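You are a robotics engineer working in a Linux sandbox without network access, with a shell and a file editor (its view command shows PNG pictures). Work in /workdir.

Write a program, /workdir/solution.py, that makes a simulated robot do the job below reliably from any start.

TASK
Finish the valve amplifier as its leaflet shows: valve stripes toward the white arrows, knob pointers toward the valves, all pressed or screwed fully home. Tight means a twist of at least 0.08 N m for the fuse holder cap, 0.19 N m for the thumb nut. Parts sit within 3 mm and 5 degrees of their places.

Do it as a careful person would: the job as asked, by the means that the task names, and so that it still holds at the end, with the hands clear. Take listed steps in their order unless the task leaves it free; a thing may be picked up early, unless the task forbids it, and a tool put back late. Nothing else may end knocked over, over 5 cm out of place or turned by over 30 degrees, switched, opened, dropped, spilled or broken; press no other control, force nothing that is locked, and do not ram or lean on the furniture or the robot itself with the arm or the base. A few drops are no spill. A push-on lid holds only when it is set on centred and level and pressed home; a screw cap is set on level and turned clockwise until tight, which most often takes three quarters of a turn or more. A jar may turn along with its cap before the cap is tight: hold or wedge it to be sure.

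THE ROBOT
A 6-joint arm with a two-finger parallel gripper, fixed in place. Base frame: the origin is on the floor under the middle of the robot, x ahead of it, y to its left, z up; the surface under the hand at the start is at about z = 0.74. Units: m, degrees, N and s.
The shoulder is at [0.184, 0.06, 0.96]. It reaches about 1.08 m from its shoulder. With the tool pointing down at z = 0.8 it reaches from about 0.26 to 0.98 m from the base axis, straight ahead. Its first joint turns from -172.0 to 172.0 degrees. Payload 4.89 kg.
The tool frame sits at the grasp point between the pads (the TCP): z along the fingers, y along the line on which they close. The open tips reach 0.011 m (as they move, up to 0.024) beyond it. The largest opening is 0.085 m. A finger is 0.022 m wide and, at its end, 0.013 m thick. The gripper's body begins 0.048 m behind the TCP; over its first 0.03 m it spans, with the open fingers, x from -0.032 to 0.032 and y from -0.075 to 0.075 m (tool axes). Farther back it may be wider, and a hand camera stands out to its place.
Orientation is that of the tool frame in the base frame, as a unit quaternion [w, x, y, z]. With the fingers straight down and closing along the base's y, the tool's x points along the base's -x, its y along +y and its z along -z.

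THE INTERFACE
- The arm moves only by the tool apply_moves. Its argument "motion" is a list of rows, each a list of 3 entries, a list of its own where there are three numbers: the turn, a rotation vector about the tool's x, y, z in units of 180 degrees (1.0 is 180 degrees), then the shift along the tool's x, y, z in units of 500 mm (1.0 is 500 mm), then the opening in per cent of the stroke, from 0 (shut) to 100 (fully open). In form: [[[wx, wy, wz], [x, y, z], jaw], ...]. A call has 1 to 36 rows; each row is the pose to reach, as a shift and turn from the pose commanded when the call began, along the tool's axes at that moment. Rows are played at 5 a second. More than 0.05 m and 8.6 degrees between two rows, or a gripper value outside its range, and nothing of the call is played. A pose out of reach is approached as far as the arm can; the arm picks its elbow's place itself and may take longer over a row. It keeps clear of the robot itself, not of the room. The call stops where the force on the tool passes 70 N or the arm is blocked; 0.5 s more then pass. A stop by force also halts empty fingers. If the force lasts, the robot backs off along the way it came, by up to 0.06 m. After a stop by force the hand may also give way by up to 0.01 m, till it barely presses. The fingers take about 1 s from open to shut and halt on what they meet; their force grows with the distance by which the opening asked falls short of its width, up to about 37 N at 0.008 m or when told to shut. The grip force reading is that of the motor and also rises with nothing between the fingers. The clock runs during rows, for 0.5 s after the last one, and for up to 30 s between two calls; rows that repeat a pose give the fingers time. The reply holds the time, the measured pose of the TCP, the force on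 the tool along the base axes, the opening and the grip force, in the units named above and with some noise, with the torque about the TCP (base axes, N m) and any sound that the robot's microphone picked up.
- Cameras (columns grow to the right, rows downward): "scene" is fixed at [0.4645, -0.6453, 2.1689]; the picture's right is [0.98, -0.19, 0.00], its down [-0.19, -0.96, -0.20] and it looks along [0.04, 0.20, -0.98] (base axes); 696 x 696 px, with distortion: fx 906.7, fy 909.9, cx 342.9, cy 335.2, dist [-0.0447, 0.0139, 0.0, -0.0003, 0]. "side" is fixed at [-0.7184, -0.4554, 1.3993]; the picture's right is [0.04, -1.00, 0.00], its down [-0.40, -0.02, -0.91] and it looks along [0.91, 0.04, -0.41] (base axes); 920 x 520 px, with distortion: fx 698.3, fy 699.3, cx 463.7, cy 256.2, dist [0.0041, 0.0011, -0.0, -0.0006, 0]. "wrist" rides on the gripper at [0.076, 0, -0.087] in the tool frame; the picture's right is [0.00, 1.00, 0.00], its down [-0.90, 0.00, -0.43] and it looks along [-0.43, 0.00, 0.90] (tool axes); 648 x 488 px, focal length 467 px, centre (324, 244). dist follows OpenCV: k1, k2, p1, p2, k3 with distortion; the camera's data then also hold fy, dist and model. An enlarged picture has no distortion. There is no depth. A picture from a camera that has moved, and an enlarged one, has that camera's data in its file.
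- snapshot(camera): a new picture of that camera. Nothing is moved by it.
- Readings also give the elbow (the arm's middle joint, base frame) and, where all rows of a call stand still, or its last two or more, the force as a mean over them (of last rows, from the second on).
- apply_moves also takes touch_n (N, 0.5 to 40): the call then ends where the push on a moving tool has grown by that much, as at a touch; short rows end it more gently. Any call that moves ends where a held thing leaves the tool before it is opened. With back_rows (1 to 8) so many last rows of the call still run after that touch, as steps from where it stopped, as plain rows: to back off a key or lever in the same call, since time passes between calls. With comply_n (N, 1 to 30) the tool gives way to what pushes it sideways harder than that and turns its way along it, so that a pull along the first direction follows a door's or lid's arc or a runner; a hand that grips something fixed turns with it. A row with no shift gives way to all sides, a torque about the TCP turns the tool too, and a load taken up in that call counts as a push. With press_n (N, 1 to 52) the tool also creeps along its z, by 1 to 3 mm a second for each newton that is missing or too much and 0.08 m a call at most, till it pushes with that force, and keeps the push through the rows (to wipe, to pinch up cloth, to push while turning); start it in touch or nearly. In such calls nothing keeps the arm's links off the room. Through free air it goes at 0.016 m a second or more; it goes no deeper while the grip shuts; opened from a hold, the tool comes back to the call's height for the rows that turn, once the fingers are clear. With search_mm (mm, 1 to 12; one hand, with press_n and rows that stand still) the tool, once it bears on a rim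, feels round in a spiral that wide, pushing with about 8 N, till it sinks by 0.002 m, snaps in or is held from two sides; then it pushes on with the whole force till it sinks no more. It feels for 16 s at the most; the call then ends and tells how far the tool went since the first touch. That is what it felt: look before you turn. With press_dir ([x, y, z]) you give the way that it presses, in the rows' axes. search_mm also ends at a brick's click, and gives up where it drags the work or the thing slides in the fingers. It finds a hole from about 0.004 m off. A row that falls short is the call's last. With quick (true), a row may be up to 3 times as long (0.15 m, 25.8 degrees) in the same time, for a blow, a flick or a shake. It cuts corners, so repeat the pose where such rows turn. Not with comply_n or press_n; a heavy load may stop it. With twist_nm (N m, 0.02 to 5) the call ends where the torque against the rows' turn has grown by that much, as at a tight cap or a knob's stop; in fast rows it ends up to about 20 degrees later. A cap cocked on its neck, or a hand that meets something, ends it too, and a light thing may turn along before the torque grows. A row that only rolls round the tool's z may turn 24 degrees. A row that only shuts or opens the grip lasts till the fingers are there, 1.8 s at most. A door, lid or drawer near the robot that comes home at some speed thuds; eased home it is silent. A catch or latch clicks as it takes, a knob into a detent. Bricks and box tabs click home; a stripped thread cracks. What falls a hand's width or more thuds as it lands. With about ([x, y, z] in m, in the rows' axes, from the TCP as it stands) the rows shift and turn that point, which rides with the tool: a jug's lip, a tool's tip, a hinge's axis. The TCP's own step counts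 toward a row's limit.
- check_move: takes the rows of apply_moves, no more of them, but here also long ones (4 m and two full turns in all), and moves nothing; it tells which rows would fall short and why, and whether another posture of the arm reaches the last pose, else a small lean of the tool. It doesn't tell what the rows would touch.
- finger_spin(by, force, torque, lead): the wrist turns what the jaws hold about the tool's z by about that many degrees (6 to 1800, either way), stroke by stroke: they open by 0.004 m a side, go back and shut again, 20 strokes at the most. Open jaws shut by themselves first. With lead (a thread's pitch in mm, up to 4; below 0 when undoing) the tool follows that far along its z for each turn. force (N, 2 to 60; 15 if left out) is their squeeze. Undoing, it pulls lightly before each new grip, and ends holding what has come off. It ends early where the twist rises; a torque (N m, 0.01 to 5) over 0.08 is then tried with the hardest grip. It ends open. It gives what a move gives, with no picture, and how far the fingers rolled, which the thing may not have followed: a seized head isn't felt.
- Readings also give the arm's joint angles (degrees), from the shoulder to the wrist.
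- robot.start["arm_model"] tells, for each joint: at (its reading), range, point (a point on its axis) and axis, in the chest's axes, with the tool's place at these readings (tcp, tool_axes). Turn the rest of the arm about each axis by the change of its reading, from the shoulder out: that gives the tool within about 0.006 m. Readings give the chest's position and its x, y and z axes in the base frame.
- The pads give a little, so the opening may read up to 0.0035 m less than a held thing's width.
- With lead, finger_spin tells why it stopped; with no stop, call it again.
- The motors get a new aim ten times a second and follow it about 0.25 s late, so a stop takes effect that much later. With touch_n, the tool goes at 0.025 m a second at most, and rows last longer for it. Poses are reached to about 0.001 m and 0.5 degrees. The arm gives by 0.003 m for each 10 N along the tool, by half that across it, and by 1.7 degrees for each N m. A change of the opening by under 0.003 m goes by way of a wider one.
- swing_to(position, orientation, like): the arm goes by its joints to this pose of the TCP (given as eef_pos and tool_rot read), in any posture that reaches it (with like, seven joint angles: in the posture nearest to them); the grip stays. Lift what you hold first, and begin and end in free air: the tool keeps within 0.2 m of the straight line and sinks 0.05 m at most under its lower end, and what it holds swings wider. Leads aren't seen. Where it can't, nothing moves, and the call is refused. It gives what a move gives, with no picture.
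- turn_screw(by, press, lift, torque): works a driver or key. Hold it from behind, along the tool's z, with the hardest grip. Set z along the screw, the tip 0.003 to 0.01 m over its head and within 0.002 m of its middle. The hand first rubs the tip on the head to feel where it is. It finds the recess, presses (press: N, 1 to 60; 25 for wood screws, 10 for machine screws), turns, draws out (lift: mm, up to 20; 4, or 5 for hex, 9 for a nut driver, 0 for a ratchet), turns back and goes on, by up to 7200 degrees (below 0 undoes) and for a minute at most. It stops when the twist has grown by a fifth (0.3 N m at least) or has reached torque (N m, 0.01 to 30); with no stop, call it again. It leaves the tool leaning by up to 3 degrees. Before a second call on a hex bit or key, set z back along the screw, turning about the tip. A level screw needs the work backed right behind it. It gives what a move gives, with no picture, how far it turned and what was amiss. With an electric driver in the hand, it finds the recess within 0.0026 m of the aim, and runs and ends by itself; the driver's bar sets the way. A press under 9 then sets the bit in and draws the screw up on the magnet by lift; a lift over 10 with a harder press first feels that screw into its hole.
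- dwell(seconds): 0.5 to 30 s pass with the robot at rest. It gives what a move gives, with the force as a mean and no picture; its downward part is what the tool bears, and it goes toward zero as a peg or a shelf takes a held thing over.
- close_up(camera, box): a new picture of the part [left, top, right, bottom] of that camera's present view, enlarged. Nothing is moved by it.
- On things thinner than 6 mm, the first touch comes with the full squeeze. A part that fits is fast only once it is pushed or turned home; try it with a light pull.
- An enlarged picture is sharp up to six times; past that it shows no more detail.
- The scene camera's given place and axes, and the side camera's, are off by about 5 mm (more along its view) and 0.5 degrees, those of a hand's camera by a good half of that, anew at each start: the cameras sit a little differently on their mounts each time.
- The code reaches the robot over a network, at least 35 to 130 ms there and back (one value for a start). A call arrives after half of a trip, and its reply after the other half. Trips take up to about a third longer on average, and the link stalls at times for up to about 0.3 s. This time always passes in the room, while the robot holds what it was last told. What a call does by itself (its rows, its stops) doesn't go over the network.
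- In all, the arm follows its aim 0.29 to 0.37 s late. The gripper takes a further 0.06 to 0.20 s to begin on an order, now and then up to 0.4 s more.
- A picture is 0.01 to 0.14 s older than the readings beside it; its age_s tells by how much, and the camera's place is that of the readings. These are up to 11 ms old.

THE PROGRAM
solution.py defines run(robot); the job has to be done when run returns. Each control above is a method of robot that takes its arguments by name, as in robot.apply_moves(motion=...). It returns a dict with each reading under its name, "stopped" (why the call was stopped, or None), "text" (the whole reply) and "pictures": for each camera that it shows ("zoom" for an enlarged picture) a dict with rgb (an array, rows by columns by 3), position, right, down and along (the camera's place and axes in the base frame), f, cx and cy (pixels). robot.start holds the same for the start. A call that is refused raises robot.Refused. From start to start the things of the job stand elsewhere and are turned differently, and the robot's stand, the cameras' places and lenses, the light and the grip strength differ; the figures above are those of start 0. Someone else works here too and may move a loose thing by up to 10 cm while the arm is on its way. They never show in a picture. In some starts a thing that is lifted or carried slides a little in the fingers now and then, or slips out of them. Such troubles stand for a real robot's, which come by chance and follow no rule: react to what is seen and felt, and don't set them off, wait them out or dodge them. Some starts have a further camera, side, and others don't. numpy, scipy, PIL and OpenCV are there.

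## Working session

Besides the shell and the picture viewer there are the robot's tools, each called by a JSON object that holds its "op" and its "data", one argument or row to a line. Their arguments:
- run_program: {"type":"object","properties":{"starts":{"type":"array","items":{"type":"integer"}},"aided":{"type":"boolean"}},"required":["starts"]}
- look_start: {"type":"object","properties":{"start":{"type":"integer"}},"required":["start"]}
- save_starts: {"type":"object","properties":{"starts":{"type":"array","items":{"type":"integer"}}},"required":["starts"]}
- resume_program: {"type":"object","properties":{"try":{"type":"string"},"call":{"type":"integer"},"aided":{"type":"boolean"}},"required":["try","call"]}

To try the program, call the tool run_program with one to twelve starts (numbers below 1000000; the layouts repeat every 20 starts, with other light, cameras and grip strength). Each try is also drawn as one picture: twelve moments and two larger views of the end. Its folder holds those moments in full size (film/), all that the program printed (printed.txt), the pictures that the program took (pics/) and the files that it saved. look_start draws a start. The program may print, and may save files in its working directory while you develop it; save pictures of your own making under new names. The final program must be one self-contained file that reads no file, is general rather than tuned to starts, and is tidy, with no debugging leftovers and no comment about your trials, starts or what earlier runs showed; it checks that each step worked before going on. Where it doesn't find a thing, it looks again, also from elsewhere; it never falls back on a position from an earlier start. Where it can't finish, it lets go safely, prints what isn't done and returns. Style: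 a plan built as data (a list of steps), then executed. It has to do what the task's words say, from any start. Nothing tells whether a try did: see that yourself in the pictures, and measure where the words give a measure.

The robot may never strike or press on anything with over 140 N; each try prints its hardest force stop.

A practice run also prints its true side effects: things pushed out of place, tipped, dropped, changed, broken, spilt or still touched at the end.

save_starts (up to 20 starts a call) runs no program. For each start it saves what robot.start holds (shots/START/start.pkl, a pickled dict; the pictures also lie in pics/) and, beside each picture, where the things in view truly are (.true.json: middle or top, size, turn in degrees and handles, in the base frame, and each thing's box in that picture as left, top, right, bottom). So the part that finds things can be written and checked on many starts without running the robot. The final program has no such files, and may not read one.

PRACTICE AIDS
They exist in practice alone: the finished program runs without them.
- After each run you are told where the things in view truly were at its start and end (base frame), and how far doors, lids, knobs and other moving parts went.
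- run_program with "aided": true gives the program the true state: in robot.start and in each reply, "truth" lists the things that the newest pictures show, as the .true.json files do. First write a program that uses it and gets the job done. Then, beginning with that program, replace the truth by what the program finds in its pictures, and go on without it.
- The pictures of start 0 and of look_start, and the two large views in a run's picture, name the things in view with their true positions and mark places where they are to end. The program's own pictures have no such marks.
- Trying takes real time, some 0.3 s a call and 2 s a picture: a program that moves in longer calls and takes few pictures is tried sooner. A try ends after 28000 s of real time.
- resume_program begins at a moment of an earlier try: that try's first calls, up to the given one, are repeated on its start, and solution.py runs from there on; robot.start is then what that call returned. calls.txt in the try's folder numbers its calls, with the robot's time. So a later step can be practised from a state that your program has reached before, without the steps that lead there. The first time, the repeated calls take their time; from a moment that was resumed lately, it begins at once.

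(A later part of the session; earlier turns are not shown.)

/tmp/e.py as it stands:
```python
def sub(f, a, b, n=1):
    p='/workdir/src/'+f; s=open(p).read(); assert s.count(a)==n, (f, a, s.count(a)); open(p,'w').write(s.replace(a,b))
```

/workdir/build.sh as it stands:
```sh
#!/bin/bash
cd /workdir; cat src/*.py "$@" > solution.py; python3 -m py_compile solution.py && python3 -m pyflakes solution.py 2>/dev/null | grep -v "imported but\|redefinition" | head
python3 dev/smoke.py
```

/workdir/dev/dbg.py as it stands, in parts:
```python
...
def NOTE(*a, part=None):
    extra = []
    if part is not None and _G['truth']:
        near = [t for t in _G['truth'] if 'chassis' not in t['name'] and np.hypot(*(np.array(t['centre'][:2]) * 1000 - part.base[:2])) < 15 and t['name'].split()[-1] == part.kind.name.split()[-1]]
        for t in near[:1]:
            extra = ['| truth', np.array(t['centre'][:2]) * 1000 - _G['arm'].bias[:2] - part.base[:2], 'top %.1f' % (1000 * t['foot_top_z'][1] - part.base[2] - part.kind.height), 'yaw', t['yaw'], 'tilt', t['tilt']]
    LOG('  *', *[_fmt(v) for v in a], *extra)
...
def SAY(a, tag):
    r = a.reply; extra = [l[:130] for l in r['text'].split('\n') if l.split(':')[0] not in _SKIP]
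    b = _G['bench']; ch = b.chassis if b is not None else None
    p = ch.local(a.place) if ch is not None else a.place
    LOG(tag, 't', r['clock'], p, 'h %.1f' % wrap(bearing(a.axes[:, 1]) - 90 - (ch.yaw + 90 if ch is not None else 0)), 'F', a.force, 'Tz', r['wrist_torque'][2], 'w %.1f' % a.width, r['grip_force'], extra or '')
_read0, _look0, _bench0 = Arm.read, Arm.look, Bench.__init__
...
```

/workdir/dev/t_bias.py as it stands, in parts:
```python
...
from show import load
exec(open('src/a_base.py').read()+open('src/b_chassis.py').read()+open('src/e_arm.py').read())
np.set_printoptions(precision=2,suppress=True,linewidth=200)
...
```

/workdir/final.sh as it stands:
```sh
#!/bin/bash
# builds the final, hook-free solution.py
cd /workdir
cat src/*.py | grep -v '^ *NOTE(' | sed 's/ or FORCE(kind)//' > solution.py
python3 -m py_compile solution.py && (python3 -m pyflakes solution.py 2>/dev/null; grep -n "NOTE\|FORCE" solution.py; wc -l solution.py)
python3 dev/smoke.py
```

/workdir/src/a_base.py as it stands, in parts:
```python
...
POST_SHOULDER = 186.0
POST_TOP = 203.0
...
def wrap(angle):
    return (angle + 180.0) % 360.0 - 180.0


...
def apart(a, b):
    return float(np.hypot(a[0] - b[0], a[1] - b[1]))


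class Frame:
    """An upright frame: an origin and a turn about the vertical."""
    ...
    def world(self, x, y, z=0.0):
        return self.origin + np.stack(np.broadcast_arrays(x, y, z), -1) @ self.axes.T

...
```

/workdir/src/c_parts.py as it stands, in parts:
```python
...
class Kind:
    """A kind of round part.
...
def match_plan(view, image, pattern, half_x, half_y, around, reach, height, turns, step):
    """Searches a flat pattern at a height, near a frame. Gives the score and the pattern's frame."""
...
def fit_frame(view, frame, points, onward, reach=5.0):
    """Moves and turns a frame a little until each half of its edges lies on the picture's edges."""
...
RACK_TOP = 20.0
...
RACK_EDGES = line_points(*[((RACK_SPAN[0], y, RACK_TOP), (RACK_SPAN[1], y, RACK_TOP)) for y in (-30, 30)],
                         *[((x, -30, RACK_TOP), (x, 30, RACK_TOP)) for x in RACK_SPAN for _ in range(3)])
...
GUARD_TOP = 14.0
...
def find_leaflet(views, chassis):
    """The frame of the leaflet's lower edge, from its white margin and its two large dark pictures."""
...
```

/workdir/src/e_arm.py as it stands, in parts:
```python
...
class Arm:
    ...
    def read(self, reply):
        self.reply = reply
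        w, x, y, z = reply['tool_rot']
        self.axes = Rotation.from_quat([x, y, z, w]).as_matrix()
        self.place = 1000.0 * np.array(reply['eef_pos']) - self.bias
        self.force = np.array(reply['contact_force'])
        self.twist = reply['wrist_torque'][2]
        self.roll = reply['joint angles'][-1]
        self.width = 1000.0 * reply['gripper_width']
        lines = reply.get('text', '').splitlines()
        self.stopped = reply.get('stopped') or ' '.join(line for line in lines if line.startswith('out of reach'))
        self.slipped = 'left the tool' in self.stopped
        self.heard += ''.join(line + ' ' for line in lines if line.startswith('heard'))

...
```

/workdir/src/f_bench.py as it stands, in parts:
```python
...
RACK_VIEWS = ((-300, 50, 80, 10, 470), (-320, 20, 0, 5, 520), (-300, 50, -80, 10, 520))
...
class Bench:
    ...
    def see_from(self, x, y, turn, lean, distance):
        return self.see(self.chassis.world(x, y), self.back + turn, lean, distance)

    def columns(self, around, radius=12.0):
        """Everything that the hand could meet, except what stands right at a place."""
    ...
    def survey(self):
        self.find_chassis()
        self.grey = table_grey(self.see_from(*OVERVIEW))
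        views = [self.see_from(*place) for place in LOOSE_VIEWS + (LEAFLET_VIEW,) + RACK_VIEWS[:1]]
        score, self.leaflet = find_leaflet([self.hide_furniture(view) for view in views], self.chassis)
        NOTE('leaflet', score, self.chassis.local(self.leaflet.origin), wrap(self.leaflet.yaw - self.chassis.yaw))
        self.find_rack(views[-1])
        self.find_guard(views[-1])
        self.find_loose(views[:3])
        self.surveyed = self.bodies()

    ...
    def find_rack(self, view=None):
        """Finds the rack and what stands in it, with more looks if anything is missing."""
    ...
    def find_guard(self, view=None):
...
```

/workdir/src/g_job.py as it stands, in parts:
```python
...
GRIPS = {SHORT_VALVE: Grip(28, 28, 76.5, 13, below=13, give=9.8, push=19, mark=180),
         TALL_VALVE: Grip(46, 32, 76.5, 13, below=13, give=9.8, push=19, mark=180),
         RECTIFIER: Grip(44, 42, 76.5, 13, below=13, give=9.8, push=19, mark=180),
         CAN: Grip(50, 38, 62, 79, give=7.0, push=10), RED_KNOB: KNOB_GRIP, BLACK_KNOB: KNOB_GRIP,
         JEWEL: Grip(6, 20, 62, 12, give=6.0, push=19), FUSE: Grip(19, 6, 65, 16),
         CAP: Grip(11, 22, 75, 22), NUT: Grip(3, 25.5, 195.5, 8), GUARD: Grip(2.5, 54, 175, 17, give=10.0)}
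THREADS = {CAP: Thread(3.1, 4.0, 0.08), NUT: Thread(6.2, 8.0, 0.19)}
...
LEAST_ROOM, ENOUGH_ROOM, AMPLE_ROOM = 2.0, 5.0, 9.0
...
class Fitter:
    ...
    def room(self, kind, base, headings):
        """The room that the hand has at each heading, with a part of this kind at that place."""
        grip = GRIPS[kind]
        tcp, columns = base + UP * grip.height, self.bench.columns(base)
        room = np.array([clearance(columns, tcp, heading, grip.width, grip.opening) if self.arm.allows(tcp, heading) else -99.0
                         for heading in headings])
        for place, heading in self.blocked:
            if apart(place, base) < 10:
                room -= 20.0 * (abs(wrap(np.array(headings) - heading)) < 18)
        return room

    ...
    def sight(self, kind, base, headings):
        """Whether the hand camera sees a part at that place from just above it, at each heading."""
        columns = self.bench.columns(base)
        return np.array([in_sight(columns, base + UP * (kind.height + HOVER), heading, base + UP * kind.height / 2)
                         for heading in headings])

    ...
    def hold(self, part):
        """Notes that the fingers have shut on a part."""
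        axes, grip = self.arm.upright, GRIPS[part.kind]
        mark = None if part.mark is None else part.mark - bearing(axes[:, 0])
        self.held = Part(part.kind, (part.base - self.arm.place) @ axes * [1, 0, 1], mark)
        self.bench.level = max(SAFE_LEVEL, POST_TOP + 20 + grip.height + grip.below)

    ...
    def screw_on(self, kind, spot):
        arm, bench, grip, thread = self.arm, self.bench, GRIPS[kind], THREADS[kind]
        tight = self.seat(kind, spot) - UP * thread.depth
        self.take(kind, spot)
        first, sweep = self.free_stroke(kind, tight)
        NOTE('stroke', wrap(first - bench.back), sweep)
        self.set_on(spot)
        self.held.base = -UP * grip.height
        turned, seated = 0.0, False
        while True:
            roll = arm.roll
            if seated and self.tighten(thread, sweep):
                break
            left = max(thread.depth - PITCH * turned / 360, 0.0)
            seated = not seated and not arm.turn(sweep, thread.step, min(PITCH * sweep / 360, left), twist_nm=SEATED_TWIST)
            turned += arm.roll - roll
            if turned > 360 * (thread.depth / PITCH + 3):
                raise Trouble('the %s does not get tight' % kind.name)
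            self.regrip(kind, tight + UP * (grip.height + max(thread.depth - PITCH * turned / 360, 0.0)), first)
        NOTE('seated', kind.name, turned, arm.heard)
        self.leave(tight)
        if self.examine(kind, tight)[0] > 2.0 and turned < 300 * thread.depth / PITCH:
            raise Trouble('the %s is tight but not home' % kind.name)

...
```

```bash
cd /workdir && cat src/h_rescue.py src/a_base.py
```

```text
# ---------------------------------------------------------------- after a trouble

LEANS = (-42.0, -35.0, -20.0, 0.0, 20.0, 40.0, 55.0, 62.0)
WRIST_RADIUS, WRIST_DEPTH = 62, 95.0
RESCUE_ROUNDS = 6


class Hold:
    """A way to take a fallen part and to turn it by leaning the hand.

    tcp, heading, lean: the hand's pose as it shuts; release: its lean as it lets go.
    foot: where the part then meets the table, seen from the TCP along the heading.
    slant: the part's slant then. At 0 it stands; at 90 or -90 it lies, to be taken once more.
    """

    def __init__(self, worth, tcp, heading, lean, release, foot, slant):
        self.worth, self.tcp, self.heading, self.lean = worth, tcp, heading, lean
        self.release, self.foot, self.slant = release, foot, slant


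def holds(stray, relief, heading, lean):
    """The best ways to take a fallen part at one heading and lean, one for each attitude it can be turned to."""
    kind, grip, axes = stray.kind, GRIPS[stray.kind], pointing_down(heading, lean)
    cloud, tip = hand_cloud(grip.width, grip.opening), tip_length(grip.width)
    waist = stray.base + np.outer(SHAPES[kind].waist, stray.axis)
    line = stray.base + np.outer(np.linspace(0, kind.height, 15), stray.axis)
    outline = np.vstack([line + side * kind.radius * np.cross(stray.axis, axes[:, 1]) for side in (-1, 0, 1)])

    tcps = (waist[2::4, None] + np.outer(np.arange(-9, 10, 3), direction(heading))).reshape(-1, 3) - (tip - 12) * axes[:, 2]
    hand = underside(cloud @ axes.T)
    tcps[:, 2] += np.maximum(relief.lift(tcps[:, None] + hand, 2) + 1.5, 0)
    x, _, z = np.moveaxis((waist - tcps[:, None]) @ axes, -1, 0)
    pinched = ((abs(x) < 10) & (z < tip - 1) & (z > tip - 30)).sum(1)
    x, _, z = np.moveaxis((outline - tcps[:, None]) @ axes, -1, 0)
    low, high, _, under = hand_slabs(grip.width, grip.opening)[4:].T[..., None, None]
    free = (pinched >= 5) & ~((x > low - 2) & (x < high + 2) & (-z > under - 2)).any((0, 2))
    if not free.any():
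        return
    tcps = tcps[free]
    worth = np.minimum(pinched[free], 14) + 4 * (relief.lift(tcps[:, None] + hand, 6) < -1)
    worth = worth - 0.15 * np.linalg.norm(tcps + (tip - 10) * axes[:, 2] - line.mean(0), axis=1)

    slant = np.degrees(np.arctan2(-stray.axis @ direction(heading), stray.axis[2]))
    for goal in (0.0, 90.0, -90.0):
        release = lean + wrap(slant - goal)
        if LEANS[0] <= release <= LEANS[-1]:
            turned = (outline - tcps[:, None]) @ axes @ pointing_down(0.0, release).T
            bottom = turned[..., 2].min(1)
            floor = np.minimum(bottom, (cloud @ pointing_down(0.0, release)[2]).min() - 1.0)
            total = worth - 1.5 * (bottom - floor) - 0.03 * (abs(lean) + abs(release)) + 16 * (goal == 0)
            i = np.argmax(total)
            yield Hold(total[i], tcps[i], heading, lean, release, np.array([turned[i, :, 0].mean(), 0.0, floor[i]]), goal)


class Rescuer(Fitter):
    """A fitter that can also clear its hand after a trouble, and stand fallen parts up again."""

    def clear_hand(self):
        """Puts back what the hand holds, lifts the hand clear and opens it."""
        arm, bench = self.arm, self.bench
        arm.resume()
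        if self.holding():
            arm.move(arm.aim + UP * 30, lean=arm.lean, step=5.0)
            self.put_down(*self.source)
        else:
            self.held, bench.level = None, SAFE_LEVEL
            arm.set_jaw(min(max(arm.width + 8.0, arm.jaw), STROKE))
        self.withdraw()

    def withdraw(self):
        arm, bench = self.arm, self.bench
        clear = at_height(arm.aim, max(arm.aim[2], bench.table + bench.level + 30))
        bench.go(arm.within_reach(clear, pointing_down(arm.heading)), arm.heading, ease=False)
        arm.set_jaw(STROKE)

    def recover(self, kind):
        self.clear_hand()
        self.bench.find_again(kind)

    def reaches(self, relief, tcp, heading, lean):
        """Whether the arm can take a leaning pose with its wrist clear of everything."""
        arm, axes = self.arm, pointing_down(heading, lean)
        joints = arm.wrist_joints(tcp, axes)
        chain = np.vstack([tcp - 180 * axes[:, 2], joints, (joints[1:] + joints[:-1]) / 2])
        return (abs(arm.wrist_turn(tcp, heading)) < WRIST_LIMIT - 20 and relief.lift(chain, WRIST_RADIUS) < -WRIST_DEPTH
                and all(apart(arm.within_reach(tcp + UP * rise, axes), tcp) < 1 for rise in (0, 60)))

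    def free_seats(self):
        seats = self.bench.rack.world(np.array(RACK_SEATS), 0, RACK_TOP)
        return [seat for seat in seats if all(apart(seat, part.base) > 20 for part in self.bench.parts)]

    def landing(self, kind, hold, relief, spots):
        """The place, heading and lean at which to set a part down, or None. A part that is laid down needs room to be taken again."""
        grip, racked = GRIPS[kind], kind in VALVES and not hold.slant
        cloud = hand_cloud(grip.width, grip.opening)
        poses = [(0.0, hold.release)] + [(90.0 - hold.slant + turn, LEANS[0]) for turn in (-12, 12) if hold.slant]
        hands = [underside(cloud @ pointing_down(*pose).T) for pose in poses]
        headings = sorted(self.bench.back + np.arange(-180.0, 180.0, 15.0), key=lambda h: abs(wrap(h - hold.heading)))
        for margin in (12, 4):
            for spot in self.free_seats() if racked else spots:
                for heading in headings:
                    tcp = spot - rot_z(heading) @ hold.foot
                    if all(relief.lift(tcp + hand @ rot_z(heading).T, margin) < max(spot[2] - tcp[2] - hand[:, 2].min(), 0) + 0.1
                           and self.reaches(relief, tcp, heading + turn, lean) for hand, (turn, lean) in zip(hands, poses)):
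                        return spot, heading, hold.release
        return None

    def plan_shift(self, stray):
        """The best way to take a fallen part, and where to set it down."""
        relief, spots = self.bench.relief(), self.roomy_spots()[:15]
        headings = bearing(stray.axis) + np.arange(0.0, 360.0, 15.0 if abs(stray.axis[2]) > 0.975 else 180.0)
        options = [hold for heading in headings for lean in LEANS for hold in holds(stray, relief, heading, lean)
                   if self.reaches(relief, hold.tcp, heading, lean)]
        for hold in options:
            hold.worth -= 20 * sum(apart(place, hold.tcp) < 20 and abs(wrap(heading - hold.heading)) < 18 for place, heading in self.blocked)
        for hold in sorted(options, key=lambda hold: -hold.worth)[:20]:
            landing = self.landing(stray.kind, hold, relief, spots)
            if landing:
                return hold, landing
        raise Trouble('there is no room to take the fallen %s' % stray.kind.name)

    def shift(self, stray):
        """Takes a fallen part and sets it down in the open: upright if one turn of the hand does that, else lying."""
        arm, bench, kind = self.arm, self.bench, stray.kind
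        hold, landing = self.plan_shift(stray)
        NOTE('shift', vars(hold), bench.chassis.local(landing[0]), wrap(landing[1] - bench.back))
        arm.jaw = GRIPS[kind].opening
        bench.go(hold.tcp + UP * 60, hold.heading, hold.lean)
        self.close_on(kind, hold.tcp, hold.heading, hold.lean)
        self.held, self.source = Part(kind, hold.foot, sure=False), landing
        hang = max(np.linalg.norm(stray.base + stray.axis * height - hold.tcp) for height in (0, kind.height))
        bench.level = max(SAFE_LEVEL, POST_TOP + 35 + hang)
        arm.move(arm.aim + UP * 40, lean=hold.lean, step=5.0, ease=False)
        self.put_down(*landing)
        self.withdraw()

    def turn_in_rack(self, part):
        """Turns a valve in its seat until its stripe points along the rack, so that it can be taken and fitted."""
        turn = wrap(self.bench.rack.yaw + 180 - part.mark)
        if abs(turn) > 35:
            headings = self.bench.rack.yaw + np.arange(0.0, 360.0, 10.0)
            room = np.minimum(self.room(part.kind, part.base, headings), self.room(part.kind, part.base, headings + turn))
            heading = headings[np.argmax(np.minimum(room, AMPLE_ROOM) + 3 * self.sight(part.kind, part.base, headings))]
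            self.grasp(part, heading)
            self.put_down(part.base, heading + turn)

    def make_ready(self, kind):
        """Sees to it that all parts of a kind stand upright on the table or in the rack."""
        bench = self.bench
        for _ in range(RESCUE_ROUNDS):
            if kind not in SHAPES or sum(part.kind is kind and part.sure for part in bench.parts) >= bench.stock(kind):
                return
            stray = bench.find_stray(kind)
            if stray is None:
                return
            stands = self.free_seats() if kind in VALVES else [at_height(stray.base + stray.axis * kind.height / 2, bench.table)]
            stand = min(stands, key=lambda place: apart(place, stray.base))
            cramped = kind not in VALVES and self.best_heading(kind, stand)[0] < LEAST_ROOM
            if cramped or stray.axis[2] < 0.97 or np.linalg.norm(stand - stray.base) > 5:
                self.shift(stray)
            elif kind in VALVES:
                bench.parts.append(Part(kind, at_height(stray.base, stand[2]), stray.mark))
                self.turn_in_rack(bench.parts[-1])
            else:
                bench.parts.append(Part(kind, stand))
"""Assembles the valve amplifier as its leaflet shows.

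Lengths are in millimetres and angles in degrees. The chassis frame has its origin on the table
under the middle socket, x along the row of sockets (left to right) and y toward the back.
A heading is the direction in which the hand camera looks while the fingers point down.
"""
from functools import partial

import cv2
import numpy as np
from scipy import ndimage
from scipy.optimize import least_squares
from scipy.spatial.transform import Rotation

UP = np.array([0.0, 0.0, 1.0])
TABLE_GUESS = 740.0

DECK = 62.0
SOCKET_TOP = 76.0
SOCKETS = [(52.0 * k, 0.0) for k in range(-2, 3)]
SHAFTS = [(-130.0 + 52.0 * k, -57.0) for k in range(4)]
LAMP = (82.0, -57.0)
HOLDER = (135.0, -57.0)
POSTS = [(-150.0, 0.0), (150.0, 0.0)]
POST_SHOULDER = 186.0
POST_TOP = 203.0


class Trouble(Exception):
    """A step did not work."""


# ---------------------------------------------------------------- geometry

def wrap(angle):
    return (angle + 180.0) % 360.0 - 180.0


def rot_z(angle):
    c, s = np.cos(np.radians(angle)), np.sin(np.radians(angle))
    return np.array([[c, -s, 0.0], [s, c, 0.0], [0.0, 0.0, 1.0]])


def direction(angle):
    return rot_z(angle)[:, 0]


def bearing(vector):
    return float(np.degrees(np.arctan2(vector[1], vector[0])))


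def pointing_down(heading, lean=0.0):
    """Tool axes for a heading; a positive lean turns the camera toward looking straight down."""
    return rot_z(heading) @ np.diag([-1.0, 1.0, -1.0]) @ Rotation.from_euler('y', lean, degrees=True).as_matrix()


def at_height(point, z):
    return np.array([point[0], point[1], z], float)


def unit(vectors):
    return vectors / np.linalg.norm(vectors, axis=-1, keepdims=True)


def apart(a, b):
    return float(np.hypot(a[0] - b[0], a[1] - b[1]))


class Frame:
    """An upright frame: an origin and a turn about the vertical."""

    def __init__(self, origin, yaw):
        self.origin, self.yaw = np.array(origin, float), float(yaw)
        self.axes = rot_z(yaw)

    def world(self, x, y, z=0.0):
        return self.origin + np.stack(np.broadcast_arrays(x, y, z), -1) @ self.axes.T

    def local(self, points):
        return (np.asarray(points) - self.origin) @ self.axes


class View:
    """A picture with its camera. `mount` corrects the camera's given place (shift, then turn)."""

    def __init__(self, picture, mount=np.zeros(6)):
        self.picture = picture
        self.rgb = np.ascontiguousarray(picture['rgb'])
        u, _, v = np.linalg.svd(np.array([picture['right'], picture['down'], picture['along']]).T)
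        self.given_axes = u @ v
        self.given_place = 1000.0 * np.array(picture['position'])
        self.focal = np.array([picture['f'], picture.get('fy') or picture['f']])
        self.centre = np.array([picture['cx'], picture['cy']]) - 0.5
        self.dist = picture.get('dist')
        self.clear = np.ones(self.rgb.shape[:2], np.uint8)
        self.remount(mount)

    def remount(self, mount):
        self.mount = mount
        self.place = self.given_place + self.given_axes @ mount[:3]
        self.axes = self.given_axes @ Rotation.from_rotvec(mount[3:6], degrees=True).as_matrix()

    def pixels(self, points):
        local = (np.asarray(points) - self.place) @ self.axes
        flat = local[..., :2] / np.maximum(local[..., 2:], 1e-3)
        if self.dist is not None:
            k1, k2, p1, p2, k3 = self.dist
            x, y = flat[..., 0], flat[..., 1]
            r = np.minimum(x * x + y * y, 1.0)
            gain = 1 + r * (k1 + r * (k2 + r * k3))
            flat = np.stack([x * gain + 2 * p1 * x * y + p2 * (r + 2 * x * x),
                             y * gain + p1 * (r + 2 * y * y) + 2 * p2 * x * y], -1)
        return flat * self.focal + self.centre

    def sees(self, points, margin=0.0):
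        size = np.array(self.rgb.shape[1::-1]) - 1
        pixels = self.pixels(points)
        return ((pixels >= margin) & (pixels <= size - margin)).all(-1)

    def shows(self, points):
        """Whether points are in the picture and not known to be covered."""
        pixels = np.clip(np.rint(self.pixels(points)), 0, np.array(self.clear.shape[::-1]) - 1).astype(int)
        return self.sees(points) & (self.clear[pixels[..., 1], pixels[..., 0]] > 0)

    def grain(self, point):
        """Millimetres to a pixel at that point."""
        return float((np.asarray(point) - self.place) @ self.axes[:, 2] / self.focal[0])

    def colours(self, points, image=None):
        """The picture's values at points in space, in an array of the points' shape."""
        image = self.rgb if image is None else image
        pixels = self.pixels(points).astype(np.float32)
        flat = pixels.reshape(-1, pixels.shape[-2], 2)
        values = cv2.remap(image, flat[..., 0], flat[..., 1], cv2.INTER_LINEAR, borderMode=cv2.BORDER_REPLICATE)
        return values.reshape(pixels.shape[:-1] + image.shape[2:]).astype(np.float32)

    def smoothed(self, point, blur):
        """The picture, blurred by that many millimetres at the point's distance."""
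        sigma = max(blur / abs(self.grain(point)), 0.3)
        return cv2.GaussianBlur(self.rgb.astype(np.float32), (0, 0), sigma)


def grid(half_x, half_y, step):
    nx, ny = int(round(half_x / step)), int(round(half_y / step))
    return np.meshgrid(np.arange(-nx, nx + 1) * step, np.arange(-ny, ny + 1) * step)


def peak(scores):
    """The highest score of a map and its place (column, row) from the map's middle, between cells."""
    row, col = np.unravel_index(np.argmax(scores), scores.shape)
    place = np.array([col - (scores.shape[1] - 1) / 2, row - (scores.shape[0] - 1) / 2])
    for k, line, i in ((0, scores[row], col), (1, scores[:, col], row)):
        if 0 < i < len(line) - 1:
            place[k] += 0.5 * (line[i + 1] - line[i - 1]) / max(2 * line[i] - line[i - 1] - line[i + 1], 1e-9)
    return float(scores[row, col]), place
```

```bash
cd /workdir && grep -n "def find_leaflet" -A22 src/d_room.py; grep -n "def find_rack" -A14 src/*.py | head -40; grep -n "find_leaflet\|find_rack" dev/*.py src/*.py; awk 'length>130 {print FILENAME":"FNR": "length}' solution.py
```

```text
src/c_parts.py:257:def find_rack(view, around):
src/c_parts.py-258-    """The rack's frame: its origin is under the middle valve, its x points away from the fuse."""
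src/c_parts.py-259-    image = likeness(view.smoothed(around.origin, 1.0), table_grey(view), RACK_TINT)
src/c_parts.py-260-    score, frame = match_plan(view, image, rack_pattern, 200, 42, around, 200, RACK_TOP, range(-45, 46, 3), 4.0)
src/c_parts.py-261-    score, frame = match_plan(view, image, rack_pattern, 200, 42, frame, 8, RACK_TOP, np.arange(-2, 2.1, 0.5), 2.0)
src/c_parts.py-262-    return score, fit_frame(view, frame, *RACK_EDGES)[1]
src/c_parts.py-263-
src/c_parts.py-264-
src/c_parts.py-265-def valve_kind(views, base):
src/c_parts.py-266-    """Tells a valve by the colour of its base."""
src/c_parts.py-267-    samples = []
src/c_parts.py-268-    for view in views:
src/c_parts.py-269-        facing = bearing(view.place - base) + np.arange(-50, 51, 10)
src/c_parts.py-270-        points = np.stack([ring_points(base, np.eye(3), 15.0, z, facing) for z in (5, 9, 13)])
src/c_parts.py-271-        if view.shows(points).all():
--
src/f_bench.py:203:    def find_rack(self, view=None):
src/f_bench.py-204-        """Finds the rack and what stands in it, with more looks if anything is missing."""
src/f_bench.py-205-        for place in RACK_VIEWS:
src/f_bench.py-206-            score, self.rack = find_rack(view or self.see_from(*place), Frame(self.chassis.world(-270, 40), self.back))
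src/f_bench.py-207-            view = None
src/f_bench.py-208-            NOTE('rack', score)
src/f_bench.py-209-            views = [self.see(self.rack.world(-20, 0, 30), self.rack.yaw + turn, -8, 350) for turn in (40, -40)]
src/f_bench.py-210-            self.parts = [part for part in self.parts if part.kind not in RACK_STOCK]
src/f_bench.py-211-            shifts = []
src/f_bench.py-212-            for seat in RACK_SEATS:
src/f_bench.py-213-                base = self.rack.world(seat, 0, RACK_TOP)
src/f_bench.py-214-                kind = valve_kind(views, base)
src/f_bench.py-215-                if kind in self.missing(RACK_STOCK):
src/f_bench.py-216-                    fits = [pinpoint(seen, kind, base, 7.0) for seen in views]
src/f_bench.py-217-                    score, found = max(fits, key=lambda fit: fit[0])
dev/t_kind.py:5:    I=[i for i,m in enumerate(M[:20]) if m['tag'].startswith('see<find_rack')][:2]
dev/t_kind.py:6:    sc,rack=find_rack(M[I[0]-1]['view'],Frame(ch.world(-270,40),ch.yaw+90))
dev/t_leaf2.py:6:    sc,lf=find_leaflet(V,ch)
dev/t_leaf3.py:10:    sc,lf=find_leaflet(views[9:14],ch)
src/c_parts.py:257:def find_rack(view, around):
src/c_parts.py:348:def find_leaflet(views, chassis):
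src/f_bench.py:111:        score, self.leaflet = find_leaflet([self.hide_furniture(view) for view in views], self.chassis)
src/f_bench.py:113:        self.find_rack(views[-1])
src/f_bench.py:175:            self.find_rack()
src/f_bench.py:203:    def find_rack(self, view=None):
src/f_bench.py:206:            score, self.rack = find_rack(view or self.see_from(*place), Frame(self.chassis.world(-270, 40), self.back))
solution.py:277: 135
solution.py:673: 133
solution.py:876: 135
solution.py:1354: 140
solution.py:1360: 137
solution.py:1388: 131
solution.py:1497: 134
solution.py:1697: 141
solution.py:1977: 134
solution.py:1999: 141
```

```bash
cd /workdir && sed -n 320,377p src/c_parts.py; for n in 277 673 876 1354 1360 1388 1497 1697 1977 1999; do sed -n ${n}p solution.py; done
```

```text
GUARD_SLOTS = np.arange(-120.0, 121.0, 16.0)
GUARD_EDGES = line_points(*[((x + side, -15, GUARD_TOP), (x + side, 15, GUARD_TOP)) for x in GUARD_SLOTS for side in (-3, 3)],
                          *[((x - 2.5, y, GUARD_TOP), (x + 2.5, y, GUARD_TOP)) for x in GUARD_SLOTS for y in (-17, 17)],
                          *[((-165, y, GUARD_TOP), (165, y, GUARD_TOP)) for y in (-27, 27)])


def guard_pattern(x, y):
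    image = np.where((abs(x) < 168) & (abs(y) < 27), 0.35, 0.0)
    image[(abs(x) < 124) & (abs(abs(x) % 16 - 8) < 3) & (abs(y) < 17)] = -0.9
    image[np.hypot(abs(x) - 150, y) < 3.8] = -0.9
    return image


def find_guard(view, around, reach, turns):
    image = np.log(view.rgb.mean(2, dtype=np.float32) + 10.0)
    _, frame = match_plan(view, image, guard_pattern, 180, 38, around, reach, GUARD_TOP, turns, 2.0)
    score, frame = match_plan(view, image, guard_pattern, 180, 38, frame, 20, GUARD_TOP, np.arange(-2, 2.1, 0.5), 1.0)
    return score, fit_frame(view, frame, *GUARD_EDGES)[1]


LEAFLET_LEAN = 30.0


def leaflet_points(x, s):
    """Points of the leaflet in its own frame; s runs up the sheet."""
    return np.stack(np.broadcast_arrays(x, s * np.sin(np.radians(LEAFLET_LEAN)), s * np.cos(np.radians(LEAFLET_LEAN))), -1)


def find_leaflet(views, chassis):
    """The frame of the leaflet's lower edge, from its white margin and its two large dark pictures."""
    x, s = (a.ravel() for a in np.meshgrid(np.arange(-224.0, 225.0, 14.0), np.r_[-18.0, -4.0, np.arange(4.0, 100.0, 13.0)]))
    shade = np.where((abs(x) < 210) & (s > 0), 1.0, 0.3)
    shade[(x > 68) & (x < 192) & (s > 12) & (s < 76)] = -0.6
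    shade[(abs(x + 20) < 45) & (s > 18) & (s < 76)] = -0.6
    sheet = leaflet_points(x, np.maximum(s, 0)) + np.minimum(s, 0)[:, None] * [0, 1, 0]
    images = [np.log(view.smoothed(chassis.world(0, 250), 5.0).mean(2) + 10.0) for view in views]

    def best(around, reach_x, reach_y, step, turns):
        found = []
        for turn in turns:
            origins = around.world(*(a.ravel() for a in grid(reach_x, reach_y, step)))
            points = origins[:, None] + sheet @ rot_z(around.yaw + turn).T
            total = 0.0
            for view, image in zip(views, images):
                shown = view.shows(points)
                count = shown.sum(1, keepdims=True) + 1e-6
                a, b = ((v - (v * shown).sum(1, keepdims=True) / count) * shown for v in (view.colours(points, image), shade))
                total = total + (a * b).sum(1) / np.sqrt((a * a).sum(1) * (b * b).sum(1) + 1.0) * np.sqrt(count[:, 0] / len(x))
            found.append((total.max(), Frame(origins[np.argmax(total)], around.yaw + turn)))
        return max(found, key=lambda f: f[0])

    _, frame = best(Frame(chassis.world(0, 280), chassis.yaw), 240, 135, 15.0, range(-36, 37, 4))
    return best(frame, 15, 15, 3.0, range(-4, 5))


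ARROW_EDGES = [((x + side * 5.1, -33.1, DECK), (x, -20.8, DECK)) for x, _ in SOCKETS for side in (-1, 1)]
PANEL_EDGES = line_points(*[((-168, y, DECK), (168, y, DECK)) for y in (-87.15, -34.95)],
                          *[((x, -86, DECK), (x, -36, DECK)) for x in (-170.1, 170.1) for _ in range(2)], *ARROW_EDGES * 2)
BARE_FUSE = Kind('fuse', 3.0, 32.0, rims=((2.9, 0.0, 0.45), (2.9, -0.2, 0.45), (2.85, 6.25, 0.4), (2.85, 25.0, 0.4), (2.6, 31.8, 1.0)))
    return not ((np.linalg.norm(line[..., :2] - columns[:, :2], axis=2) < columns[:, 2] + 10) & (line[..., 2] < columns[:, 3])).any()
            gaps = np.linalg.norm(middles[best] - middles[i], axis=1) + shape.height * np.linalg.norm(axes[best] - axes[i], axis=1) / 2
            score, guard = find_guard(view or self.see_from(*place), Frame(self.chassis.world(-360, 40), self.back), 200, range(-40, 41, 4))
        score, guard = max((find_guard(view, Frame(self.chassis.world(0, 0, top - GUARD_TOP + 3), self.chassis.yaw), 20, range(-8, 9, 4))
        """Finds a part that has fallen or been moved: first where it is believed to be, then anywhere. None if it is not found."""
        best = np.argmax(np.minimum(room, AMPLE_ROOM) + 3 * self.sight(kind, base, headings) - 0.01 * abs(headings - self.bench.back))
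        gaps = np.linalg.norm(spots[:, None, :2] - columns[:, :2], axis=2) - columns[:, 2] - 0.7 * (columns[:, 3] - bench.table).clip(0, 100)
        """The place, heading and lean at which to set a part down, or None. A part that is laid down needs room to be taken again."""
            hold.worth -= 20 * sum(apart(place, hold.tcp) < 20 and abs(wrap(heading - hold.heading)) < 18 for place, heading in self.blocked)
```

```bash
cd /workdir && cp -r src /tmp/src_before_tidy && cat > /tmp/p.py <<'EOF'
exec(open('/tmp/e.py').read())
sub('c_parts.py', "    return best(frame, 15, 15, 3.0, range(-4, 5))\n", "    return best(frame, 15, 15, 3.0, range(-4, 5))[1]\n")
sub('f_bench.py', "        score, self.leaflet = find_leaflet(", "        self.leaflet = find_leaflet(")
sub('f_bench.py', "NOTE('leaflet', score,", "NOTE('leaflet', 0.0,")
sub('c_parts.py', """    score, frame = match_plan(view, image, rack_pattern, 200, 42, around, 200, RACK_TOP, range(-45, 46, 3), 4.0)
    score, frame = match_plan(view, image, rack_pattern, 200, 42, frame, 8, RACK_TOP, np.arange(-2, 2.1, 0.5), 2.0)
    return score, fit_frame(view, frame, *RACK_EDGES)[1]
""", """    _, frame = match_plan(view, image, rack_pattern, 200, 42, around, 200, RACK_TOP, range(-45, 46, 3), 4.0)
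    _, frame = match_plan(view, image, rack_pattern, 200, 42, frame, 8, RACK_TOP, np.arange(-2, 2.1, 0.5), 2.0)
    return fit_frame(view, frame, *RACK_EDGES)[1]
""")
sub('f_bench.py', "            score, self.rack = find_rack(", "            self.rack = find_rack(")
sub('f_bench.py', "            NOTE('rack', score)\n", "")
sub('g_job.py', "        arm, bench, grip, thread = self.arm, self.bench, GRIPS[kind], THREADS[kind]\n", "        arm, grip, thread = self.arm, GRIPS[kind], THREADS[kind]\n")
sub('g_job.py', "NOTE('stroke', wrap(first - bench.back), sweep)", "NOTE('stroke', wrap(first - self.bench.back), sweep)")
sub('e_arm.py', "        self.force = np.array(reply['contact_force'])\n", "")
sub('f_bench.py', """        for place in RACK_VIEWS:
            score, guard = find_guard(view or self.see_from(*place), Frame(self.chassis.world(-360, 40), self.back), 200, range(-40, 41, 4))
""", """        \"\"\"Finds the guard on the table, or else on its posts.\"\"\"
        area = Frame(self.chassis.world(-360, 40), self.back)
        for place in RACK_VIEWS:
            score, guard = find_guard(view or self.see_from(*place), area, 200, range(-40, 41, 4))
""")
sub('f_bench.py', """        score, guard = max((find_guard(view, Frame(self.chassis.world(0, 0, top - GUARD_TOP + 3), self.chassis.yaw), 20, range(-8, 9, 4))
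                            for top in (POST_SHOULDER, POST_TOP)), key=lambda found: found[0])
""", """        seats = [Frame(self.chassis.world(0, 0, top - GUARD_TOP + 3), self.chassis.yaw) for top in (POST_SHOULDER, POST_TOP)]
        score, guard = max((find_guard(view, seat, 20, range(-8, 9, 4)) for seat in seats), key=lambda found: found[0])
""")
sub('f_bench.py', '"""Finds a part that has fallen or been moved: first where it is believed to be, then anywhere. None if it is not found."""',
 '"""Finds a part that has fallen or been moved, or gives None: first where it is believed to be, then anywhere."""')
sub('g_job.py', """        gaps = np.linalg.norm(spots[:, None, :2] - columns[:, :2], axis=2) - columns[:, 2] - 0.7 * (columns[:, 3] - bench.table).clip(0, 100)
""", """        berths = columns[:, 2] + 0.7 * (columns[:, 3] - bench.table).clip(0, 100)
        gaps = np.linalg.norm(spots[:, None, :2] - columns[:, :2], axis=2) - berths
""")
sub('g_job.py', """        best = np.argmax(np.minimum(room, AMPLE_ROOM) + 3 * self.sight(kind, base, headings) - 0.01 * abs(headings - self.bench.back))
""", """        worth = np.minimum(room, AMPLE_ROOM) + 3 * self.sight(kind, base, headings)
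        best = np.argmax(worth - 0.01 * abs(headings - self.bench.back))
""")
sub('h_rescue.py', """            hold.worth -= 20 * sum(apart(place, hold.tcp) < 20 and abs(wrap(heading - hold.heading)) < 18 for place, heading in self.blocked)
""", """            for place, heading in self.blocked:
                hold.worth -= 20 * (apart(place, hold.tcp) < 20 and abs(wrap(heading - hold.heading)) < 18)
""")
sub('h_rescue.py', '"""The place, heading and lean at which to set a part down, or None. A part that is laid down needs room to be taken again."""',
 '"""The place, heading and lean at which to set a part down, or None. One that is laid down needs room to be taken again."""')
EOF
python3 /tmp/p.py; sed -i "s/'F', a.force,/'F', np.array(r['contact_force']),/" dev/dbg.py; grep -n "\.force\b" src/*.py dev/*.py; grep -n "BARE_FUSE = " src/*.py; grep -n "return not ((np.linalg" -B8 src/d_room.py; grep -n "gaps = np.linalg.norm(middles" -B6 -A5 src/d_stray.py; sed -n 1,60p src/c_parts.py
```

```text
src/c_parts.py:35:BARE_FUSE = Kind('fuse', 3.0, 32.0, rims=((2.9, 0.0, 0.45), (2.9, -0.2, 0.45), (2.85, 6.25, 0.4), (2.85, 25.0, 0.4), (2.6, 31.8, 1.0)))
46-    aside = np.hypot(np.maximum(dx, 0), np.maximum(dy, 0)) + np.minimum(np.maximum(dx, dy), 0) - columns[:, 2]
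47-    return float(np.maximum(aside, tcp[2] + under - columns[:, 3]).min())
48-
49-
50-def in_sight(columns, tcp, heading, target):
51-    """Whether the hand camera has a free line to the target."""
52-    line = np.linspace(tcp + pointing_down(heading) @ CAMERA_PLACE, target, 30)[:, None]
53-    columns = columns[np.hypot(*(columns[:, :2] - tcp[:2]).T) < 100]
54:    return not ((np.linalg.norm(line[..., :2] - columns[:, :2], axis=2) < columns[:, 2] + 10) & (line[..., 2] < columns[:, 3])).any()
168-        heights[::2] = shape.tinted.mean()
169-    middles = around + rng.normal(0, 6, (count, 3)) + axes * (shape.height / 2 - heights)
170-    for blur, keep, rounds in ((2.5, 40, 5), (1.2, 12, 8), (0.5, 3, 12)):
171-        rate = partial(rate_poses, shape, views, [edge_map(view, around, blur) for view in views], tint_maps, relief)
172-        best = []
173-        for i in np.argsort(-rate(middles, axes))[:1500]:
174:            gaps = np.linalg.norm(middles[best] - middles[i], axis=1) + shape.height * np.linalg.norm(axes[best] - axes[i], axis=1) / 2
175-            if len(best) < keep and (gaps > 2 * blur).all():
176-                best.append(i)
177-        middles, axes = np.tile(middles[best], (2, 1)), np.vstack([axes[best], -axes[best]])
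178-        for k in range(rounds):
179-            shifts, turns = np.linspace(0, 2 * blur * 0.82 ** k, 24)[:, None, None] * rng.normal(size=(2, 24, len(axes), 3))


# ---------------------------------------------------------------- finding the parts

class Kind:
    """A kind of round part.

    outline: (radius, height) of the rings that make its silhouette.
    rims: (radius, height, share) of further visible edges; share is the part of the ring that shows.
    tint: ranges of brightness, redness and yellowness.
    faint: the least strength that its edges have in a close look.
    """

    def __init__(self, name, radius, height, outline=(), rims=(), tint=None, faint=0.33):
        self.name, self.radius, self.height = name, radius, height
        self.outline, self.rims, self.tint, self.faint = outline, rims, tint, faint


KNOB_OUTLINE = ((11.9, 1.1), (11.6, 16.5), (10.3, 19.0))
RED_KNOB = Kind('red knob', 12.0, 19.0, KNOB_OUTLINE, tint=((-9, 9), (0.55, 9), (-0.25, 0.3)))
BLACK_KNOB = Kind('black knob', 12.0, 19.0, KNOB_OUTLINE, tint=((-9, -0.55), (-0.15, 0.15), (-0.2, 0.1)))
JEWEL = Kind('lamp jewel', 10.0, 20.0, ((9.5, 4.2), (9.5, 12.2), (8.9, 14.5), (5.1, 19.0)), tint=((-9, 9), (-9, -0.6), (0.2, 9)))
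CAP = Kind('fuse holder cap', 11.0, 29.0, ((10.8, 0.9), (10.75, 27.85), (9.4, 29.0)), tint=((-9, 9), (0.17, 0.58), (0.05, 0.5)))
NUT = Kind('thumb nut', 13.0, 15.0, ((12.65, 5.1), (12.65, 14.65)), ((3.25, 14.65, 1.0),), tint=((-9, 9), (0.0, 0.55), (0.52, 9)))
CAN = Kind('shield can', 19.0, 84.0, rims=((18.2, 84.0, 1.0), (8.0, 83.7, 1.0), (19.2, 83.0, 0.5)),
           tint=((-9, 9), (-0.15, 0.18), (-0.25, 0.15)), faint=0.21)
SHORT_VALVE = Kind('short valve', 15.0, 64.0, rims=((15.0, 1.7, 0.45), (14.95, 16.7, 0.5), (11.45, 25.2, 0.65)),
                   tint=((-9, 9), (0.5, 9), (-0.25, 0.3)))
TALL_VALVE = Kind('tall valve', 16.0, 86.0, rims=((16.0, 1.5, 0.45), (15.95, 20.4, 0.5), (11.45, 29.1, 0.7)),
                  tint=((-9, -0.55), (-0.15, 0.2), (-0.25, 0.1)))
RECTIFIER = Kind('rectifier valve', 21.0, 98.0, rims=((16.6, 1.7, 0.45), (16.55, 20.4, 0.5), (11.45, 29.1, 0.7)),
                 tint=((-0.5, 9), (0.08, 0.45), (0.12, 0.6)))
GUARD = Kind('valve guard', 27.0, 14.0)
FUSE = Kind('fuse', 3.0, 32.0, ((3.1, 25.0), (3.0, 31.5)), ((2.6, 32.0, 1.0),), faint=0.27)
BARE_FUSE = Kind('fuse', 3.0, 32.0, rims=((2.9, 0.0, 0.45), (2.9, -0.2, 0.45), (2.85, 6.25, 0.4), (2.85, 25.0, 0.4), (2.6, 31.8, 1.0)))


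def tints(rgb, grey):
    """Log brightness, redness and yellowness of colours, against the table's grey."""
    logs = np.log((rgb + 6.0) / (grey + 6.0))
    return logs.mean(-1), logs[..., 0] - logs[..., 1], logs[..., 1] - logs[..., 2]


def table_grey(view):
    """The colour of the table: the commonest one that is neither dark nor vivid."""
    rgb = view.rgb[::4, ::4].reshape(-1, 3).astype(np.float32)
    high = rgb.max(1)
    rgb = rgb[(high >= 0.55 * np.percentile(high, 75)) & (high < 250)]
    hues = np.stack(tints(rgb, np.ones(3))[1:], 1)
    counts, reds, yellows = np.histogram2d(*hues.T, bins=30, range=((-0.25, 0.35), (-0.15, 0.45)))
    red, yellow = np.unravel_index(np.argmax(ndimage.gaussian_filter(counts, 1.0, mode='constant')), counts.shape)
    near = np.hypot(*(hues - [reds[red] + 0.01, yellows[yellow] + 0.01]).T) < 0.06
    return np.median(rgb[near], 0) if near.any() else np.full(3, 130.0, np.float32)


def likeness(rgb, grey, tint):
    """From 0 to 1, how well colours lie within a tint's ranges."""
    result = 1.0
    for value, (low, high), soft in zip(tints(rgb, grey), tint, (0.25, 0.1, 0.1)):
        result = result * np.clip(np.minimum(value - low, high - value) / soft + 0.5, 0, 1)
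```

```bash
cd /workdir && cat > /tmp/p.py <<'EOF'
exec(open('/tmp/e.py').read())
sub('c_parts.py', "BARE_FUSE = Kind('fuse', 3.0, 32.0, rims=(", "BARE_FUSE = Kind('fuse', 3.0, 32.0,\n                 rims=(")
sub('d_room.py', """    return not ((np.linalg.norm(line[..., :2] - columns[:, :2], axis=2) < columns[:, 2] + 10) & (line[..., 2] < columns[:, 3])).any()
""", """    near = np.linalg.norm(line[..., :2] - columns[:, :2], axis=2) < columns[:, 2] + 10
    return not (near & (line[..., 2] < columns[:, 3])).any()
""")
sub('d_stray.py', """            gaps = np.linalg.norm(middles[best] - middles[i], axis=1) + shape.height * np.linalg.norm(axes[best] - axes[i], axis=1) / 2
""", """            gaps = np.linalg.norm(middles[best] - middles[i], axis=1)
            gaps += shape.height * np.linalg.norm(axes[best] - axes[i], axis=1) / 2
""")
EOF
python3 /tmp/p.py; ./build.sh dev/dbg.py dev/x_plain.py; ./final.sh; python3 dev/unused.py; awk 'length>130 {print FILENAME":"FNR": "length}' solution.py; cat src/b_chassis.py src/d_room.py
```

```text
smoke ok
2115 solution.py
smoke ok
undefined set()
long lines []
solution.py:1983: 131


# ---------------------------------------------------------------- finding the chassis

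PIN_HOLES = 8.67 * np.array([direction(22.5 + 45.0 * k) for k in range(8)])


def deck_pattern(x, y):
    """The bare chassis from above."""
    image = np.empty(x.shape + (3,), np.float32)
    image[:] = (130, 135, 125)
    image[(abs(x) < 180) & (y > -89) & (y < 101)] = (55, 95, 110)
    image[(abs(x) < 170) & (y > -87) & (y < -35)] = (225, 215, 175)
    image[(y > 49) & (y < 101) & (((x > -150) & (x < -50)) | ((x > 45) & (x < 150)))] = (25, 25, 25)
    for sx, sy in SOCKETS:
        image[np.hypot(x - sx, y - sy) < 16] = (205, 205, 195)
    return cv2.GaussianBlur(image, (0, 0), 0.8)


def spot_chassis(view):
    """How well the chassis is matched anywhere within the arm's reach, and its rough frame."""
    step, level = 5.0, TABLE_GUESS + DECK + 5
    middle = view.place + view.axes[:, 2] * (level - view.place[2]) / view.axes[2, 2]
    image = view.smoothed(middle, 2.5)
    pattern = deck_pattern(*grid(190, 110, step))
    x, y = grid(750, 750, step)

    def match(yaw):
        frame = Frame(middle, yaw)
        points = frame.world(x, y)
        plan = view.colours(points, image)
        seen = view.sees(points)
        plan[~seen] = np.median(plan[seen], 0)
        plan += np.random.default_rng(0).normal(0, 3, plan.shape).astype(np.float32)
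        middles = frame.world(*grid(750 - 190, 750 - 110, step))
        reachable = abs(np.hypot(middles[..., 0], middles[..., 1]) - 650) < 300
        score, place = peak(cv2.matchTemplate(plan, pattern, cv2.TM_CCOEFF_NORMED) * reachable)
        return score, yaw, frame.world(*(place * step), TABLE_GUESS - level)

    _, yaw, _ = max((match(yaw) for yaw in range(0, 360, 8)), key=lambda m: m[0])
    score, yaw, origin = max((match(yaw + turn) for turn in range(-5, 6)), key=lambda m: m[0])
    return score, Frame(origin, wrap(yaw))


def pin_holes(view, chassis, reach):
    """Pin holes of the empty sockets: their places on the chassis and in the picture."""
    step = 0.25
    x, y = grid(13, 13, step)
    pattern = np.ones(x.shape, np.float32)
    for hole in PIN_HOLES:
        pattern -= np.clip((1.4 - np.hypot(x - hole[0], y - hole[1])) / 0.5 + 0.5, 0, 1)
    ring = ((np.hypot(x, y) > 6.5) & (np.hypot(x, y) < 13)).astype(np.float32)
    wide_x, wide_y = grid(13 + reach, 13 + reach, step)
    near_x, near_y = grid(2.5, 2.5, step)
    near = np.hypot(near_x, near_y)
    places, pixels = [], []
    for sx, sy in SOCKETS:
        if not view.sees(chassis.world(sx + x[::104, ::104], sy + y[::104, ::104], SOCKET_TOP)).all():
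            continue
        grey = view.colours(chassis.world(sx + wide_x, sy + wide_y, SOCKET_TOP)).mean(2)
        score, place = peak(np.nan_to_num(cv2.matchTemplate(grey, pattern, cv2.TM_CCOEFF_NORMED, mask=ring), posinf=0))
        if score < 0.62:
            continue
        for hole in PIN_HOLES:
            spot = np.array([sx, sy]) + place * step + hole[:2]
            for _ in range(3):
                patch = view.colours(chassis.world(spot[0] + near_x, spot[1] + near_y, SOCKET_TOP)).mean(2)
                light, dark = np.median(patch[(near > 2.0) & (near < 2.5)]), patch[near < 0.8].min()
                weight = np.clip((light - patch) / max(light - dark, 1.0) - 0.3, 0, 0.4) * (near < 2.25) + 1e-9
                spot += np.array([(weight * near_x).sum(), (weight * near_y).sum()]) / weight.sum()
            places.append((sx + hole[0], sy + hole[1], SOCKET_TOP))
            pixels.append(view.pixels(chassis.world(*spot, SOCKET_TOP)))
    return np.reshape(places, (-1, 3)), np.reshape(pixels, (-1, 2))


def adjust(views, sightings, chassis):
    """The chassis frame and the camera's mount that fit all sightings, and the misfit in millimetres."""
    def misfit(values):
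        frame, errors = Frame(values[6:9], values[9]), []
        for view, (places, pixels) in zip(views, sightings):
            view.remount(values[:6])
            errors.append(((view.pixels(frame.world(*places.T)) - pixels) * view.grain(chassis.origin)).ravel())
        return np.concatenate(errors + [values[:3] * 0.05, values[3:6] * 0.5, [(values[8] - TABLE_GUESS) * 0.02]])

    fit = least_squares(misfit, np.r_[np.zeros(6), chassis.origin, chassis.yaw], x_scale='jac', loss='soft_l1', f_scale=0.3)
    error = float(np.sqrt(np.mean(misfit(fit.x) ** 2)))
    return Frame(fit.x[6:9], fit.x[9]), fit.x[:6], error


# ---------------------------------------------------------------- room for the hand

CAMERA_PLACE = np.array([76.2, 0.0, -86.7])
CAMERA_LEAN = 25.45


def tip_length(width):
    """How far the finger tips reach beyond the TCP at an opening."""
    return np.sqrt(57.15 ** 2 - (width / 2 - 4.9) ** 2) - 32.5


def hand_slabs(width, opening):
    """The hand as boxes: least x, greatest x, half of y, and the underside's height over the TCP."""
    tip = tip_length(width)
    return np.array([(-11, 11, opening / 2 + 13, -tip), (-13, 13, opening / 2 + 22, 24 - tip),
                     (-14, 14, opening / 2 + 31, 36 - tip), (-8, 8, min(opening / 2 + 38, 77), 35 - tip),
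                     (-18, 18, 75, 34), (-30, 30, 32, 52), (-37, 37, 30, 82), (-55, -30, 22, 82), (30, 100, 17, 78)])


def hand_cloud(width, opening):
    """Points on the hand's surface, in the tool's axes."""
    points = []
    for low, high, half, under in hand_slabs(width, opening):
        spans = ((low, high), (-half, half), (-60 if under < 50 else -142, -under))
        x, y, z = np.meshgrid(*(np.linspace(a, b, int((b - a) / 5) + 2) for a, b in spans))
        points.append(np.stack([x, y, z], -1)[(x == low) | (x == high) | (abs(y) == half) | (z == -under)])
    return np.vstack(points)


def underside(points):
    """The lowest of the points that lie above each other."""
    points = points[np.argsort(points[:, 2])]
    return points[np.unique(np.rint(points[:, :2] / 2) @ [1000, 1], return_index=True)[1]]


def clearance(columns, tcp, heading, width, opening):
    """The least gap between the hand and upright columns (x, y, radius, top) on its way down to the TCP's place."""
    columns = columns[np.hypot(*(columns[:, :2] - tcp[:2]).T) < 150]
    if not len(columns):
        return 50.0
    x, y = ((columns[:, :2] - tcp[:2]) @ pointing_down(heading)[:2, :2]).T
    low, high, half, under = hand_slabs(width, opening).T[:, :, None]
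    dx, dy = np.maximum(low - x, x - high), abs(y) - half
    aside = np.hypot(np.maximum(dx, 0), np.maximum(dy, 0)) + np.minimum(np.maximum(dx, dy), 0) - columns[:, 2]
    return float(np.maximum(aside, tcp[2] + under - columns[:, 3]).min())


def in_sight(columns, tcp, heading, target):
    """Whether the hand camera has a free line to the target."""
    line = np.linspace(tcp + pointing_down(heading) @ CAMERA_PLACE, target, 30)[:, None]
    columns = columns[np.hypot(*(columns[:, :2] - tcp[:2]).T) < 100]
    near = np.linalg.norm(line[..., :2] - columns[:, :2], axis=2) < columns[:, 2] + 10
    return not (near & (line[..., 2] < columns[:, 3])).any()


def block(frame, left, right, front, back, top):
    """A box as many thin columns."""
    x, y = (a.ravel() for a in np.meshgrid(np.linspace(left, right, int((right - left) / 6) + 2),
                                           np.linspace(front, back, int((back - front) / 6) + 2)))
    points = frame.world(x, y, top)
    return np.c_[points[:, :2], np.zeros(len(x)), points[:, 2]]


def part_columns(kind, base):
    tiers = {SHORT_VALVE: ((15, 58), (10, 64)), TALL_VALVE: ((16, 80), (10, 86)),
             RECTIFIER: ((21, 66), (17, 78), (14, 98))}.get(kind, ((kind.radius + 0.5, kind.height),))
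    return np.array([(base[0], base[1], radius, base[2] + top) for radius, top in tiers])


def chassis_columns(chassis):
    fixtures = ([(*xy, 16, SOCKET_TOP) for xy in SOCKETS] + [(*xy, 6, 76) for xy in SHAFTS + [LAMP]]
                + [(*xy, 6, POST_SHOULDER) for xy in POSTS] + [(*xy, 3, POST_TOP) for xy in POSTS]
                + [(*HOLDER, 10, 81), (-8, 69, 16, 107)] + [(128, y, 6, 62) for y in (-92, -98, -104)])
    x, y, radius, top = np.array(fixtures, float).T
    tops = chassis.world(x, y, top)
    return np.vstack([np.c_[tops[:, :2], radius, tops[:, 2]], block(chassis, -180, 180, -89, 101, DECK),
                      block(chassis, -152, -48, 47, 103, 112), block(chassis, 38, 157, 47, 103, 112)])


def leaflet_columns(leaflet):
    points = leaflet.world(*leaflet_points(*(a.ravel() for a in np.meshgrid(np.arange(-210, 211, 10), np.arange(5, 300, 10)))).T)
    return np.c_[points[:, :2], np.full(len(points), 5.0), points[:, 2]]
```

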